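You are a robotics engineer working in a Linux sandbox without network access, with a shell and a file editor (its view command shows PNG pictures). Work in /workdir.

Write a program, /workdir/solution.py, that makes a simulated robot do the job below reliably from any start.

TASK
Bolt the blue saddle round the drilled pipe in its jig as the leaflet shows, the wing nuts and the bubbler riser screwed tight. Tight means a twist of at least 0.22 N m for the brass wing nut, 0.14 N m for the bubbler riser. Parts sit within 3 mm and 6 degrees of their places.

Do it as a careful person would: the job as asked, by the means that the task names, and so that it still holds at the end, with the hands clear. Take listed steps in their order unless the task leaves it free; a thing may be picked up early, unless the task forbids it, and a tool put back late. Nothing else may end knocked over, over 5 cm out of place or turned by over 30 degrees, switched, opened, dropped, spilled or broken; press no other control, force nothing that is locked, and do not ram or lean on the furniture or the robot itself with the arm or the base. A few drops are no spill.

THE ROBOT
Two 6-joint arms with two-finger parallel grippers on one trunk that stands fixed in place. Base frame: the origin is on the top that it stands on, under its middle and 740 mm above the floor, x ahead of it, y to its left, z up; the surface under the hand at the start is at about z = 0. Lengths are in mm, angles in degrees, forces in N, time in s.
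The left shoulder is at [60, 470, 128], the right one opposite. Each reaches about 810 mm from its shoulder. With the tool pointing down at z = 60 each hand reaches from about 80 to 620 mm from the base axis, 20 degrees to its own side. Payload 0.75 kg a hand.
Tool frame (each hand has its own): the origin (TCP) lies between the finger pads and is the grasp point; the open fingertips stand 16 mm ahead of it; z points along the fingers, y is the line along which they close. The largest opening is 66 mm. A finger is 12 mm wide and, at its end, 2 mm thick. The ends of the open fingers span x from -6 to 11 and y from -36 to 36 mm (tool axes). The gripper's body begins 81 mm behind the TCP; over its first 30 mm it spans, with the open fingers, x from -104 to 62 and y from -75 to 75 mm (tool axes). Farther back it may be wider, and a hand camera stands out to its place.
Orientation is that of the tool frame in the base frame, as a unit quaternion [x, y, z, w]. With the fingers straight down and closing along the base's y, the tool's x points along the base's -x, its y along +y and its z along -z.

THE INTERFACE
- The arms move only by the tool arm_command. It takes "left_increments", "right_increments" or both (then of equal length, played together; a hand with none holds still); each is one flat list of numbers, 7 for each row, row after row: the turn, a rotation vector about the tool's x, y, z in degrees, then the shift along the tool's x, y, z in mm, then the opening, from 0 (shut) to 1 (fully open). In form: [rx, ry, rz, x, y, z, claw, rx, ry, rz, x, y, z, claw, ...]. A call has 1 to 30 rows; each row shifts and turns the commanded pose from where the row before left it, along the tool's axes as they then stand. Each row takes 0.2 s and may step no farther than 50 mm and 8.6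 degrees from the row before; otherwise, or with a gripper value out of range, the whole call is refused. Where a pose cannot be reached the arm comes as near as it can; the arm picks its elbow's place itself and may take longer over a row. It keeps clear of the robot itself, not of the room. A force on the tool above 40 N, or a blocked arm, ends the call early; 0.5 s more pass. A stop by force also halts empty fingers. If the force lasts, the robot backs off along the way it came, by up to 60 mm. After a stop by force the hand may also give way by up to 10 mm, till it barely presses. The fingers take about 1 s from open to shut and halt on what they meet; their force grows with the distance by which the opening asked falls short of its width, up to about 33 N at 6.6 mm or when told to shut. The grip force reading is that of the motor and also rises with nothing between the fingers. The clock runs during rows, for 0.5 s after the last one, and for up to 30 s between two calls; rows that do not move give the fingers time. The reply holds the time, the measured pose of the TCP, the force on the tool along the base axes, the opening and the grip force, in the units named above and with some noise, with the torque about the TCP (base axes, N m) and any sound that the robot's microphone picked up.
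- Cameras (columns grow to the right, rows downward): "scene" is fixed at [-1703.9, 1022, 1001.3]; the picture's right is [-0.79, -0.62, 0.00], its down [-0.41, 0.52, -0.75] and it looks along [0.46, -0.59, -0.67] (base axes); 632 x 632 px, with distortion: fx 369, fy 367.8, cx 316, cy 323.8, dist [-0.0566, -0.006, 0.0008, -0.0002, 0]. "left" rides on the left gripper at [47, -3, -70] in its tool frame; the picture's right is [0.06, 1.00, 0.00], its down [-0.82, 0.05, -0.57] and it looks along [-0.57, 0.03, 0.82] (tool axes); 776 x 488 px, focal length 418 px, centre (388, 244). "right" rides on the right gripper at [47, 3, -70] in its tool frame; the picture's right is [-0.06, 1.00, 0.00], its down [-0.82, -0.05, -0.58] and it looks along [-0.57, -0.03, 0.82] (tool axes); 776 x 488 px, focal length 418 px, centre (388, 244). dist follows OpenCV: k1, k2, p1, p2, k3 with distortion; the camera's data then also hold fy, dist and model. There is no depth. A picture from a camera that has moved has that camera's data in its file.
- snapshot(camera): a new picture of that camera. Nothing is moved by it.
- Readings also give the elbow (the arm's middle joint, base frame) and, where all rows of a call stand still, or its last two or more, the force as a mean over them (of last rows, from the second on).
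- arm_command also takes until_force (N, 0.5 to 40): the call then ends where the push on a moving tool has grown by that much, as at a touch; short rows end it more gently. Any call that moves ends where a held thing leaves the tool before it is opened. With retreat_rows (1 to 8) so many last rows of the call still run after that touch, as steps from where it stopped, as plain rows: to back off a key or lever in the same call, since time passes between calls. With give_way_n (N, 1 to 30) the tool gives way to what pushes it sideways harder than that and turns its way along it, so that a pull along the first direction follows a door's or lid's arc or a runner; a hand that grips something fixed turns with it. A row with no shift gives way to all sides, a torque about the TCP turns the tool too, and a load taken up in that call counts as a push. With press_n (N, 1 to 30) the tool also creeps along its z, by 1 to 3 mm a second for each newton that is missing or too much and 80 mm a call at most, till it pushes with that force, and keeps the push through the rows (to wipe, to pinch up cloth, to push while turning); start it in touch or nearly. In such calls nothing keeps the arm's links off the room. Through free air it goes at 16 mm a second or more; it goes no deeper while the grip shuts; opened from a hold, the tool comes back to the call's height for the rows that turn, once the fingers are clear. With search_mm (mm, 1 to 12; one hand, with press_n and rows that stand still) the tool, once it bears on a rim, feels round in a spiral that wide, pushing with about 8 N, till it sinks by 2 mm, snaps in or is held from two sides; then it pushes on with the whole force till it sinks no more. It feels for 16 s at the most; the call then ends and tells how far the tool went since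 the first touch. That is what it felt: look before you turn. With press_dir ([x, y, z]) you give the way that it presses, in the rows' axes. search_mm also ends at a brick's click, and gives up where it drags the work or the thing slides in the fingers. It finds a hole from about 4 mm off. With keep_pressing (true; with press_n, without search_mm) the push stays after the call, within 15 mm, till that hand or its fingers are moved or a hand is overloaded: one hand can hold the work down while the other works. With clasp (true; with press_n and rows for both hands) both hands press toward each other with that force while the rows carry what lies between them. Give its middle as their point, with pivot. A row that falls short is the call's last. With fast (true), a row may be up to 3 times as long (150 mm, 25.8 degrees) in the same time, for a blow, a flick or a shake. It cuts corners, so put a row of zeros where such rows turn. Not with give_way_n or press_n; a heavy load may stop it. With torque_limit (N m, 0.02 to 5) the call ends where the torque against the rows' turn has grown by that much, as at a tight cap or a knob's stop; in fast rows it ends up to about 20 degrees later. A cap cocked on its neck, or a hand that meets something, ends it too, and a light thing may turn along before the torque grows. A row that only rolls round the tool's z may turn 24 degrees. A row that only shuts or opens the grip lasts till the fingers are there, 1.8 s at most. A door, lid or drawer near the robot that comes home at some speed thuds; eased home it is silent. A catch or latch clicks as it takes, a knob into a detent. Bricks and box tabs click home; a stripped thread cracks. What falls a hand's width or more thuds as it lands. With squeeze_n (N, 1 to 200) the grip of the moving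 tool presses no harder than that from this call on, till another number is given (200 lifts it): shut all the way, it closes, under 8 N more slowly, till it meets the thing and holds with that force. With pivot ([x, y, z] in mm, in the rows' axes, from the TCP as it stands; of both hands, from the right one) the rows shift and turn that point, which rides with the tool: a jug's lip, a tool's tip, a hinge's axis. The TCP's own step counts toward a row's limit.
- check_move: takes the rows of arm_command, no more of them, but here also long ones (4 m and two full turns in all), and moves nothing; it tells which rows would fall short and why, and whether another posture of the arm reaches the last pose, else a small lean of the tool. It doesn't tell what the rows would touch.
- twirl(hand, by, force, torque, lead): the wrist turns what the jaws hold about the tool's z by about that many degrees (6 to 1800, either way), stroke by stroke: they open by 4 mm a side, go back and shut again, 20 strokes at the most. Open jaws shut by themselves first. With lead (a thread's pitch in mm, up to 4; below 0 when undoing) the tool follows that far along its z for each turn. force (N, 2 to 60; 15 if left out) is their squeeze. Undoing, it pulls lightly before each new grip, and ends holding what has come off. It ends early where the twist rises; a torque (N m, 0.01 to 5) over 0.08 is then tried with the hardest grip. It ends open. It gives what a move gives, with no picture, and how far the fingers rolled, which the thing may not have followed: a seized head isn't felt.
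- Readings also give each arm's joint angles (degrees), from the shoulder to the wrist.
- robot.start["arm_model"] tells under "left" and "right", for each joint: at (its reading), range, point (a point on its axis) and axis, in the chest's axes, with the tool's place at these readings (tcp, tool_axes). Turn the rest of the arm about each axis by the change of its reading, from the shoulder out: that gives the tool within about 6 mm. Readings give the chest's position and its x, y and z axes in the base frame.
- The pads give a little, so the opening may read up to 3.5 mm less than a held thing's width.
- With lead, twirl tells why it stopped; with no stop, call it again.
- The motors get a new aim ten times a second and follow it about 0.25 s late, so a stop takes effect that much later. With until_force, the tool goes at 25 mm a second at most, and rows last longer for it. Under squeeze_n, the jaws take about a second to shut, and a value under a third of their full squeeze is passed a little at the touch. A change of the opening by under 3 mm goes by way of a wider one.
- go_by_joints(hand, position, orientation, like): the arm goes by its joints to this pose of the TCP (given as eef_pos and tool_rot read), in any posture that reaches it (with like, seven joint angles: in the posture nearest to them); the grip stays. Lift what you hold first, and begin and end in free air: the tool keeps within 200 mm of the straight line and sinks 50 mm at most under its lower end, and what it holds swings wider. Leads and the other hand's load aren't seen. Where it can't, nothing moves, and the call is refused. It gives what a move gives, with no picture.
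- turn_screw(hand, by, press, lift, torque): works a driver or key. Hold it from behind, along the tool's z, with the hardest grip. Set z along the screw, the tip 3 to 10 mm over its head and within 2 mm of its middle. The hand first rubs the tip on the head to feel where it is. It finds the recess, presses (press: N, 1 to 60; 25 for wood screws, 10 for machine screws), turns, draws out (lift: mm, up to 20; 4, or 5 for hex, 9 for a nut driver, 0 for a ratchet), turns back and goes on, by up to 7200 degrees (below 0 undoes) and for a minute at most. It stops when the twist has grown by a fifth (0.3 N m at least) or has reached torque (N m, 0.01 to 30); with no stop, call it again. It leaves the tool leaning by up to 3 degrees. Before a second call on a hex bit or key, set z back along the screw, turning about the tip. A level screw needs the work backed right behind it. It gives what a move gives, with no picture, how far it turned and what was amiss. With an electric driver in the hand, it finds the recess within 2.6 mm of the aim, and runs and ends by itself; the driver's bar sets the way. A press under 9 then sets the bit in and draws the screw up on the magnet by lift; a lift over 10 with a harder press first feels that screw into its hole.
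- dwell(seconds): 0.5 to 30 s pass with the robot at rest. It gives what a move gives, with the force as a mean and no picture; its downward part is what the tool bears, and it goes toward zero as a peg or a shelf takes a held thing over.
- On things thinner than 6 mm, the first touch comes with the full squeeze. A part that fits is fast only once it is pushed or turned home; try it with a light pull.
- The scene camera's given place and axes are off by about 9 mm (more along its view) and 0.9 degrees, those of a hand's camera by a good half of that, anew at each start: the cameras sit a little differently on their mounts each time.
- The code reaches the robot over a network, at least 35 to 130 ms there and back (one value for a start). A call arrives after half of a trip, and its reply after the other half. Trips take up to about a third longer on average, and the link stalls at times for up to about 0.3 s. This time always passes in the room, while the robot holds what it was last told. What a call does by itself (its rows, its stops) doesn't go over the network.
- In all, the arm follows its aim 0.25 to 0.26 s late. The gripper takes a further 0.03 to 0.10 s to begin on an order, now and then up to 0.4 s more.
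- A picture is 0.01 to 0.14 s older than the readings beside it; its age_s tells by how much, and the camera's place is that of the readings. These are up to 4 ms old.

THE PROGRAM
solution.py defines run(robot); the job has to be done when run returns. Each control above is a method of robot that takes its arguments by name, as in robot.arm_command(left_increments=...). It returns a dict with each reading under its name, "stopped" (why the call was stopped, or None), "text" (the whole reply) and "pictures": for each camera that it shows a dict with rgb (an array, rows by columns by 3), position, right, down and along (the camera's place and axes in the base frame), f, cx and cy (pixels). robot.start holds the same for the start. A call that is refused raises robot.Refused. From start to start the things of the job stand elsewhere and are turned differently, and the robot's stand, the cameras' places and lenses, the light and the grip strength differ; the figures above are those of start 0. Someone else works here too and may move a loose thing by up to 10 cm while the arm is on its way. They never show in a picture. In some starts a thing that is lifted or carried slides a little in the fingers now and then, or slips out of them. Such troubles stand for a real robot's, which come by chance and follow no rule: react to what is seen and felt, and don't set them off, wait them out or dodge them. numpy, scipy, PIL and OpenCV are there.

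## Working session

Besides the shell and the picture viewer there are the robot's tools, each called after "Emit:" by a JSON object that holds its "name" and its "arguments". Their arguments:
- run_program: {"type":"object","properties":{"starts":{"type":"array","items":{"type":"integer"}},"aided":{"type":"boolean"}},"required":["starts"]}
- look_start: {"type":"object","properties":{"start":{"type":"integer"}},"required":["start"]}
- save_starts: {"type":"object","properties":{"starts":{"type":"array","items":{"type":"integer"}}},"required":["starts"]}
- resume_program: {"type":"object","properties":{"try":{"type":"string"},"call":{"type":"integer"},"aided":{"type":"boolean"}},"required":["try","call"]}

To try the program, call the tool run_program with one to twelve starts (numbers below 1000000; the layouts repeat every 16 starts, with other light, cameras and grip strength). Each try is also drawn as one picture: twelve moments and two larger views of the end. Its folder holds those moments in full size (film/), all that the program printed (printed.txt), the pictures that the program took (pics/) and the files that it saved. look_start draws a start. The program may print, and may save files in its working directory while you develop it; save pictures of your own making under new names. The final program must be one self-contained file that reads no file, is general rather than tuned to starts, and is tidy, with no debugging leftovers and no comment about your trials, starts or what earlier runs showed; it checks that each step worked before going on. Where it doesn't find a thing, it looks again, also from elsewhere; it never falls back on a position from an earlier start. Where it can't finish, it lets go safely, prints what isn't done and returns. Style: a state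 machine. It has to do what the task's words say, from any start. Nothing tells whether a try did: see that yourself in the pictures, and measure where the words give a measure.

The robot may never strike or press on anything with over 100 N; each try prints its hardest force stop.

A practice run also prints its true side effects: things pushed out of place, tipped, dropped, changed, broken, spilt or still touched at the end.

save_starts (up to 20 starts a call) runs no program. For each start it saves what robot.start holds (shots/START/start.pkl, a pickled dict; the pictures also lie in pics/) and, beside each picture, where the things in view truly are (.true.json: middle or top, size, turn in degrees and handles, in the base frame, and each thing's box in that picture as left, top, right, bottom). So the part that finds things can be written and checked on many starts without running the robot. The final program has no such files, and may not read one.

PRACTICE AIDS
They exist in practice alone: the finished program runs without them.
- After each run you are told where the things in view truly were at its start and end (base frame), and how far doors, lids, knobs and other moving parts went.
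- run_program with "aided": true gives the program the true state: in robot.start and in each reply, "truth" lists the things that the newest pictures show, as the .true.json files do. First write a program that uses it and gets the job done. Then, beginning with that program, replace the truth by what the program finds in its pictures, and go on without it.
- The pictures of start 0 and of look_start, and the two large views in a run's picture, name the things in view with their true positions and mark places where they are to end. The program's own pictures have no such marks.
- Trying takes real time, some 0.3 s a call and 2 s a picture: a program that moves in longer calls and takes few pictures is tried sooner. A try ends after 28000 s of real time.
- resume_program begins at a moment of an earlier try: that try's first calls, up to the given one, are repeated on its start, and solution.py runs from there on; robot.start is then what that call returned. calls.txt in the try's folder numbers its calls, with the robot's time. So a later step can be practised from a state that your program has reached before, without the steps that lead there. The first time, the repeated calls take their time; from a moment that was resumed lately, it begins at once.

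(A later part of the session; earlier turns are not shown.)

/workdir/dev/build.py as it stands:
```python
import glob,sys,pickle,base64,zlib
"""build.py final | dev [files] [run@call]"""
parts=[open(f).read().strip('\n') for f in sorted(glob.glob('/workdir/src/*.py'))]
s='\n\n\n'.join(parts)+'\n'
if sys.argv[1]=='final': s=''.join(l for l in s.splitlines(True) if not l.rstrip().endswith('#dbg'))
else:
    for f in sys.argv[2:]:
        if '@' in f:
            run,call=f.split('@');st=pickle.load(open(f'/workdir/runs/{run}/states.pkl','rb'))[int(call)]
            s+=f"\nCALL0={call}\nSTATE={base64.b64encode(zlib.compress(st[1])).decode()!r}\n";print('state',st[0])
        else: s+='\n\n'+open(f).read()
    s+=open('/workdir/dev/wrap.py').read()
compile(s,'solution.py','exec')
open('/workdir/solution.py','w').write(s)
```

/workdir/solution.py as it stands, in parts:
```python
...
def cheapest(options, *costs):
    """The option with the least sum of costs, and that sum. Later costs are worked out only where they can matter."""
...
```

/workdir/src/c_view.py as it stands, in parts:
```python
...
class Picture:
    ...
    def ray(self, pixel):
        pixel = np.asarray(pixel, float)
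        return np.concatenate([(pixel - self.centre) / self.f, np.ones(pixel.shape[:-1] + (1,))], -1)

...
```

Emit:
{"name": "run_program", "arguments": {"starts": [1048,1049,1050,1051,1052,1053,1054,1055], "aided": true}}

```text
start 1048: the program ran to its end; ended at 1200 s after 736 calls; force stops 0; side effects: none; picture: runs/038_start1048/film.png
truly, at the start (base frame, mm): lower saddle half middle [368.0, 3.0, 10.0], turned -77.0 degrees; drilled pipe middle [441.0, -169.0, 25.0], turned -72.0 degrees; orange grommet middle [453.0, 95.0, 11.0], turned -142.0 degrees; saddle outlet middle [154.0, -336.0, 22.0], turned 80.0 degrees; saddle bolt middle [471.0, -2.0, 15.0], turned -53.0 degrees; saddle bolt middle [477.0, -312.0, 15.0], turned -81.0 degrees; brass wing nut middle [411.0, -461.0, 12.0], turned -25.0 degrees; bubbler riser middle [432.0, -385.0, 44.0], turned 23.0 degrees; washer board middle [199.0, 23.0, 8.0], turned -124.0 degrees; new diaphragm middle [270.0, 245.0, 16.0], turned -90.0 degrees; tray middle [380.0, 225.0, 12.0], turned -90.0 degrees; pipe rest middle [440.0, -170.0, 11.0], turned -72.0 degrees; test gauge middle [245.0, -600.0, 44.0], turned -90.0 degrees; saddle leaflet middle [622.0, -211.0, 133.0], turned -91.0 degrees; torn diaphragm middle [440.0, 330.0, 16.0], turned -90.0 degrees; pump parts board middle [160.0, -600.0, 10.0], turned -90.0 degrees
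truly, at the end (base frame, mm): lower saddle half middle [300.0, -190.0, 37.0], turned 90.0 degrees; drilled pipe middle [300.0, -191.0, 49.0], turned -90.0 degrees; orange grommet middle [301.0, -191.0, 68.0], turned 55.0 degrees; saddle outlet middle [300.0, -190.0, 72.0], turned 90.0 degrees; saddle bolt middle [260.0, -190.0, 52.0], turned -39.0 degrees; saddle washer middle [261.0, -190.0, 56.0], turned 127.0 degrees; brass wing nut middle [260.0, -190.0, 69.0], turned -176.0 degrees; bubbler riser middle [301.0, -190.0, 127.0], turned -144.0 degrees; valve leaflet middle [629.0, 460.0, 133.0], turned -90.0 degrees; torn diaphragm middle [440.0, 330.0, 16.0], turned -90.0 degrees; green valve bonnet middle [350.0, 650.0, 29.0], turned -90.0 degrees; pipe rest middle [441.0, -169.0, 11.0], turned -72.0 degrees; tray middle [380.0, 225.0, 12.0], turned -90.0 degrees; washer board middle [199.0, 23.0, 8.0], turned -124.0 degrees; new diaphragm middle [270.0, 245.0, 16.0], turned -90.0 degrees; saddle leaflet middle [622.0, -211.0, 133.0], turned -91.0 degrees
>> finish None 1199.1
Done: the saddle is bolted round the pipe; the wing nuts and the riser are tight.
 cpu 201

start 1049: the program ran to its end; ended at 954 s after 622 calls; force stops 0; side effects: none; picture: runs/038_start1049/film.png
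truly, at the start (base frame, mm): lower saddle half middle [175.0, -68.0, 10.0], turned 18.0 degrees; drilled pipe middle [437.0, -463.0, 17.0], turned -79.0 degrees; saddle outlet middle [76.0, -314.0, 22.0], turned 13.0 degrees; saddle bolt middle [412.0, -85.0, 15.0], turned 51.0 degrees; brass wing nut middle [322.0, -479.0, 12.0], turned -121.0 degrees; bubbler riser middle [259.0, -335.0, 44.0], turned -7.0 degrees; valve leaflet middle [629.0, 460.0, 133.0], turned -90.0 degrees; torn diaphragm middle [440.0, 330.0, 16.0], turned -90.0 degrees; green valve bonnet middle [350.0, 650.0, 29.0], turned -90.0 degrees; test gauge middle [245.0, -600.0, 44.0], turned -90.0 degrees; tray middle [380.0, 225.0, 12.0], turned -90.0 degrees; pipe rest middle [425.0, -190.0, 11.0], turned -90.0 degrees; new diaphragm middle [270.0, 245.0, 16.0], turned -90.0 degrees; pump parts board middle [160.0, -600.0, 10.0], turned -90.0 degrees
truly, at the end (base frame, mm): drilled pipe middle [301.0, -191.0, 48.0], turned 90.0 degrees; saddle outlet middle [300.0, -190.0, 72.0], turned 90.0 degrees; saddle bolt middle [260.0, -190.0, 52.0], turned -99.0 degrees; saddle washer middle [260.0, -190.0, 55.0], turned 129.0 degrees; brass wing nut middle [260.0, -190.0, 68.0], turned 164.0 degrees; bubbler riser middle [300.0, -190.0, 127.0], turned 162.0 degrees; valve leaflet middle [629.0, 460.0, 133.0], turned -90.0 degrees; torn diaphragm middle [440.0, 330.0, 16.0], turned -90.0 degrees; green valve bonnet middle [350.0, 650.0, 29.0], turned -90.0 degrees; pipe rest middle [425.0, -190.0, 11.0], turned -90.0 degrees; tray middle [380.0, 225.0, 12.0], turned -90.0 degrees; new diaphragm middle [270.0, 245.0, 16.0], turned -90.0 degrees; saddle leaflet middle [622.0, -89.0, 133.0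], turned -90.0 degrees; washer board middle [357.0, 74.0, 8.0], turned -75.0 degrees
>> finish None 953.4
Done: the saddle is bolted round the pipe; the wing nuts and the riser are tight.
 cpu 119

start 1050: the program ran to its end; ended at 897 s after 598 calls; force stops 0; side effects: none; picture: runs/038_start1050/film.png
truly, at the start (base frame, mm): lower saddle half middle [188.0, -115.0, 10.0], turned -67.0 degrees; drilled pipe middle [426.0, -352.0, 25.0], turned -85.0 degrees; saddle outlet middle [186.0, -487.0, 22.0], turned -1.0 degrees; bubbler riser middle [201.0, -301.0, 44.0], turned -89.0 degrees; green valve bonnet middle [350.0, 550.0, 29.0], turned -90.0 degrees; pipe rest middle [425.0, -352.0, 11.0], turned -85.0 degrees; valve leaflet middle [629.0, 360.0, 133.0], turned -90.0 degrees; saddle leaflet middle [601.0, -302.0, 133.0], turned -88.0 degrees; torn diaphragm middle [440.0, 230.0, 16.0], turned -90.0 degrees; pump parts board middle [160.0, -700.0, 10.0], turned -90.0 degrees; tray middle [380.0, 125.0, 12.0], turned -90.0 degrees; new diaphragm middle [270.0, 145.0, 16.0], turned -90.0 degrees
truly, at the end (base frame, mm): drilled pipe middle [300.0, -291.0, 48.0], turned -90.0 degrees; saddle outlet middle [300.0, -291.0, 72.0], turned 90.0 degrees; brass wing nut middle [260.0, -290.0, 69.0], turned 130.0 degrees; brass wing nut middle [340.0, -290.0, 69.0], turned -13.0 degrees; bubbler riser middle [300.0, -291.0, 127.0], turned 66.0 degrees; green valve bonnet middle [350.0, 550.0, 29.0], turned -90.0 degrees; valve leaflet middle [629.0, 360.0, 133.0], turned -90.0 degrees; torn diaphragm middle [440.0, 230.0, 16.0], turned -90.0 degrees; pipe rest middle [425.0, -352.0, 11.0], turned -85.0 degrees; saddle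 leaflet middle [601.0, -302.0, 133.0], turned -88.0 degrees; tray middle [380.0, 125.0, 12.0], turned -90.0 degrees; new diaphragm middle [270.0, 145.0, 16.0], turned -90.0 degrees; washer board middle [298.0, -8.0, 8.0], turned -90.0 degrees
>> finish None 895.6
Done: the saddle is bolted round the pipe; the wing nuts and the riser are tight.
 cpu 108

start 1051: the program ran to its end; ended at 1026 s after 671 calls; force stops 0; side effects: none; picture: runs/038_start1051/film.png
truly, at the start (base frame, mm): lower saddle half middle [102.0, 51.0, 10.0], turned 15.0 degrees; drilled pipe middle [418.0, -272.0, 25.0], turned -88.0 degrees; saddle outlet middle [381.0, -448.0, 22.0], turned -39.0 degrees; brass wing nut middle [316.0, -355.0, 12.0], turned -40.0 degrees; bubbler riser middle [165.0, -326.0, 44.0], turned -85.0 degrees; valve leaflet middle [629.0, 460.0, 133.0], turned -90.0 degrees; test gauge middle [245.0, -600.0, 44.0], turned -90.0 degrees; torn diaphragm middle [440.0, 330.0, 16.0], turned -90.0 degrees; green valve bonnet middle [350.0, 650.0, 29.0], turned -90.0 degrees; pipe rest middle [417.0, -272.0, 11.0], turned -88.0 degrees; tray middle [380.0, 225.0, 12.0], turned -90.0 degrees; pump parts board middle [160.0, -600.0, 10.0], turned -90.0 degrees; saddle leaflet middle [580.0, -241.0, 133.0], turned -93.0 degrees; new diaphragm middle [270.0, 245.0, 16.0], turned -90.0 degrees
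truly, at the end (base frame, mm): drilled pipe middle [300.0, -190.0, 48.0], turned -90.0 degrees; saddle outlet middle [300.0, -190.0, 72.0], turned 90.0 degrees; saddle washer middle [260.0, -190.0, 56.0], turned -178.0 degrees; brass wing nut middle [260.0, -190.0, 69.0], turned 168.0 degrees; bubbler riser middle [300.0, -190.0, 127.0], turned 64.0 degrees; valve leaflet middle [629.0, 460.0, 133.0], turned -90.0 degrees; pipe rest middle [418.0, -272.0, 11.0], turned -88.0 degrees; torn diaphragm middle [440.0, 330.0, 16.0], turned -90.0 degrees; green valve bonnet middle [350.0, 650.0, 29.0], turned -90.0 degrees; saddle leaflet middle [580.0, -241.0, 133.0], turned -93.0 degrees; tray middle [380.0, 225.0, 12.0], turned -90.0 degrees; new diaphragm middle [270.0, 245.0, 16.0], turned -90.0 degrees; washer board middle [402.0, 93.0, 8.0], turned -95.0 degrees
>> finish None 1025.0
Done: the saddle is bolted round the pipe; the wing nuts and the riser are tight.
 cpu 156

start 1052: the program ran to its end; ended at 1009 s after 647 calls; force stops 0; side effects: none; picture: runs/038_start1052/film.png
truly, at the start (base frame, mm): lower saddle half middle [104.0, -205.0, 10.0], turned -161.0 degrees; drilled pipe middle [361.0, -274.0, 25.0], turned -76.0 degrees; saddle outlet middle [277.0, -520.0, 22.0], turned 77.0 degrees; brass wing nut middle [410.0, -544.0, 12.0], turned 61.0 degrees; bubbler riser middle [190.0, -378.0, 44.0], turned 67.0 degrees; valve leaflet middle [579.0, 410.0, 133.0], turned -90.0 degrees; green valve bonnet middle [300.0, 600.0, 29.0], turned -90.0 degrees; torn diaphragm middle [390.0, 280.0, 16.0], turned -90.0 degrees; tray middle [330.0, 175.0, 12.0], turned -90.0 degrees; pipe rest middle [360.0, -274.0, 11.0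], turned -76.0 degrees; saddle leaflet middle [546.0, -252.0, 133.0], turned -86.0 degrees; new diaphragm middle [220.0, 195.0, 16.0], turned -90.0 degrees
truly, at the end (base frame, mm): drilled pipe middle [251.0, -239.0, 48.0], turned -90.0 degrees; saddle outlet middle [250.0, -240.0, 72.0], turned -90.0 degrees; saddle washer middle [210.0, -241.0, 55.0], turned -151.0 degrees; saddle bolt middle [210.0, -240.0, 52.0], turned -39.0 degrees; brass wing nut middle [210.0, -240.0, 68.0], turned -36.0 degrees; bubbler riser middle [250.0, -240.0, 127.0], turned -117.0 degrees; valve leaflet middle [579.0, 410.0, 133.0], turned -90.0 degrees; green valve bonnet middle [300.0, 600.0, 29.0], turned -90.0 degrees; torn diaphragm middle [390.0, 280.0, 16.0], turned -90.0 degrees; pipe rest middle [360.0, -274.0, 11.0], turned -76.0 degrees; washer board middle [204.0, -44.0, 8.0], turned -107.0 degrees; tray middle [330.0, 175.0, 12.0], turned -90.0 degrees; saddle leaflet middle [546.0, -252.0, 133.0], turned -86.0 degrees; new diaphragm middle [220.0, 195.0, 16.0], turned -90.0 degrees
>> finish None 1008.0
Done: the saddle is bolted round the pipe; the wing nuts and the riser are tight.
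 cpu 146

start 1053: the program ran to its end; ended at 886 s after 585 calls; force stops 0; side effects: none; picture: runs/038_start1053/film.png
truly, at the start (base frame, mm): lower saddle half middle [128.0, -268.0, 10.0], turned -168.0 degrees; drilled pipe middle [408.0, -306.0, 25.0], turned -90.0 degrees; saddle outlet middle [406.0, -535.0, 22.0], turned -118.0 degrees; saddle bolt middle [376.0, -136.0, 15.0], turned -160.0 degrees; saddle bolt middle [369.0, -84.0, 15.0], turned -154.0 degrees; saddle washer middle [449.0, -1.0, 17.0], turned -94.0 degrees; brass wing nut middle [304.0, -465.0, 12.0], turned -24.0 degrees; brass wing nut middle [473.0, -435.0, 12.0], turned -158.0 degrees; bubbler riser middle [201.0, -535.0, 44.0], turned 116.0 degrees; green valve bonnet middle [350.0, 550.0, 29.0], turned -90.0 degrees; pipe rest middle [407.0, -306.0, 11.0], turned -90.0 degrees; valve leaflet middle [629.0, 360.0, 133.0], turned -90.0 degrees; torn diaphragm middle [440.0, 230.0, 16.0], turned -90.0 degrees; saddle leaflet middle [612.0, -326.0, 133.0], turned -90.0 degrees; test gauge middle [245.0, -700.0, 44.0], turned -90.0 degrees; pump parts board middle [160.0, -700.0, 10.0], turned -90.0 degrees
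truly, at the end (base frame, mm): drilled pipe middle [301.0, -290.0, 48.0], turned -90.0 degrees; saddle outlet middle [301.0, -290.0, 72.0], turned -90.0 degrees; brass wing nut middle [260.0, -290.0, 68.0], turned 163.0 degrees; bubbler riser middle [300.0, -290.0, 127.0], turned 62.0 degrees; green valve bonnet middle [350.0, 550.0, 29.0], turned -90.0 degrees; valve leaflet middle [629.0, 360.0, 133.0], turned -90.0 degrees; pipe rest middle [408.0, -306.0, 11.0], turned -90.0 degrees; torn diaphragm middle [440.0, 230.0, 16.0], turned -90.0 degrees; saddle leaflet middle [612.0, -326.0, 133.0], turned -90.0 degrees; washer board middle [449.0, -1.0, 8.0], turned -94.0 degrees
>> finish None 884.8
Done: the saddle is bolted round the pipe; the wing nuts and the riser are tight.
 cpu 112

start 1054: the program ran to its end; ended at 1000 s after 638 calls; force stops 0; side effects: none; picture: runs/038_start1054/film.png
truly, at the start (base frame, mm): lower saddle half middle [301.0, -6.0, 10.0], turned -122.0 degrees; drilled pipe middle [430.0, -184.0, 25.0], turned -88.0 degrees; orange grommet middle [424.0, -11.0, 11.0], turned -52.0 degrees; saddle outlet middle [486.0, -458.0, 22.0], turned 14.0 degrees; saddle bolt middle [371.0, -137.0, 15.0], turned -37.0 degrees; saddle washer middle [299.0, 121.0, 17.0], turned -93.0 degrees; brass wing nut middle [306.0, -364.0, 12.0], turned -136.0 degrees; brass wing nut middle [442.0, -363.0, 12.0], turned 9.0 degrees; bubbler riser middle [186.0, -108.0, 44.0], turned 157.0 degrees; washer board middle [299.0, 121.0, 8.0], turned -93.0 degrees; new diaphragm middle [270.0, 245.0, 16.0], turned -90.0 degrees; tray middle [380.0, 225.0, 12.0], turned -90.0 degrees; pipe rest middle [429.0, -184.0, 11.0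], turned -88.0 degrees; saddle leaflet middle [612.0, -140.0, 133.0], turned -91.0 degrees; test gauge middle [245.0, -600.0, 44.0], turned -90.0 degrees; torn diaphragm middle [440.0, 330.0, 16.0], turned -90.0 degrees
truly, at the end (base frame, mm): lower saddle half middle [300.0, -191.0, 36.0], turned 90.0 degrees; drilled pipe middle [301.0, -189.0, 48.0], turned -90.0 degrees; orange grommet middle [300.0, -190.0, 67.0], turned -70.0 degrees; saddle outlet middle [301.0, -190.0, 72.0], turned 90.0 degrees; saddle bolt middle [340.0, -190.0, 51.0], turned -156.0 degrees; saddle washer middle [340.0, -190.0, 56.0], turned -62.0 degrees; brass wing nut middle [260.0, -190.0, 68.0], turned 10.0 degrees; bubbler riser middle [300.0, -190.0, 127.0], turned -63.0 degrees; valve leaflet middle [629.0, 460.0, 133.0], turned -90.0 degrees; torn diaphragm middle [440.0, 330.0, 16.0], turned -90.0 degrees; pipe rest middle [429.0, -184.0, 11.0], turned -88.0 degrees; tray middle [380.0, 225.0, 12.0], turned -90.0 degrees; saddle leaflet middle [612.0, -140.0, 133.0], turned -91.0 degrees; new diaphragm middle [270.0, 245.0, 16.0], turned -90.0 degrees; washer board middle [299.0, 121.0, 8.0], turned -93.0 degrees
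>> finish None 998.7
Done: the saddle is bolted round the pipe; the wing nuts and the riser are tight.
 cpu 135

start 1055: the program ran to its end; ended at 1005 s after 664 calls; force stops 0; side effects: none; picture: runs/038_start1055/film.png
truly, at the start (base frame, mm): lower saddle half middle [185.0, -60.0, 10.0], turned 86.0 degrees; drilled pipe middle [407.0, -201.0, 25.0], turned -78.0 degrees; saddle outlet middle [166.0, -189.0, 22.0], turned 87.0 degrees; brass wing nut middle [315.0, -474.0, 12.0], turned -101.0 degrees; bubbler riser middle [321.0, -383.0, 44.0], turned 34.0 degrees; torn diaphragm middle [440.0, 330.0, 16.0], turned -90.0 degrees; valve leaflet middle [629.0, 460.0, 133.0], turned -90.0 degrees; green valve bonnet middle [350.0, 650.0, 29.0], turned -90.0 degrees; test gauge middle [245.0, -600.0, 44.0], turned -90.0 degrees; pipe rest middle [406.0, -201.0, 11.0], turned -78.0 degrees; tray middle [380.0, 225.0, 12.0], turned -90.0 degrees; new diaphragm middle [270.0, 245.0, 16.0], turned -90.0 degrees; pump parts board middle [160.0, -600.0, 10.0], turned -90.0 degrees; saddle leaflet middle [613.0, -173.0, 133.0], turned -88.0 degrees
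truly, at the end (base frame, mm): drilled pipe middle [299.0, -191.0, 49.0], turned 90.0 degrees; saddle outlet middle [299.0, -190.0, 73.0], turned 90.0 degrees; saddle washer middle [260.0, -190.0, 56.0], turned 109.0 degrees; brass wing nut middle [260.0, -190.0, 69.0], turned 140.0 degrees; bubbler riser middle [299.0, -190.0, 128.0], turned -133.0 degrees; torn diaphragm middle [440.0, 330.0, 16.0], turned -90.0 degrees; valve leaflet middle [629.0, 460.0, 133.0], turned -90.0 degrees; green valve bonnet middle [350.0, 650.0, 29.0], turned -90.0 degrees; pipe rest middle [406.0, -201.0, 11.0], turned -78.0 degrees; tray middle [380.0, 225.0, 12.0], turned -90.0 degrees; new diaphragm middle [270.0, 245.0, 16.0], turned -90.0 degrees; saddle leaflet middle [613.0, -173.0, 133.0], turned -88.0 degrees; washer board middle [251.0, 86.0, 8.0], turned -85.0 degrees
>> finish None 1003.8
Done: the saddle is bolted round the pipe; the wing nuts and the riser are tight.
 cpu 118
```

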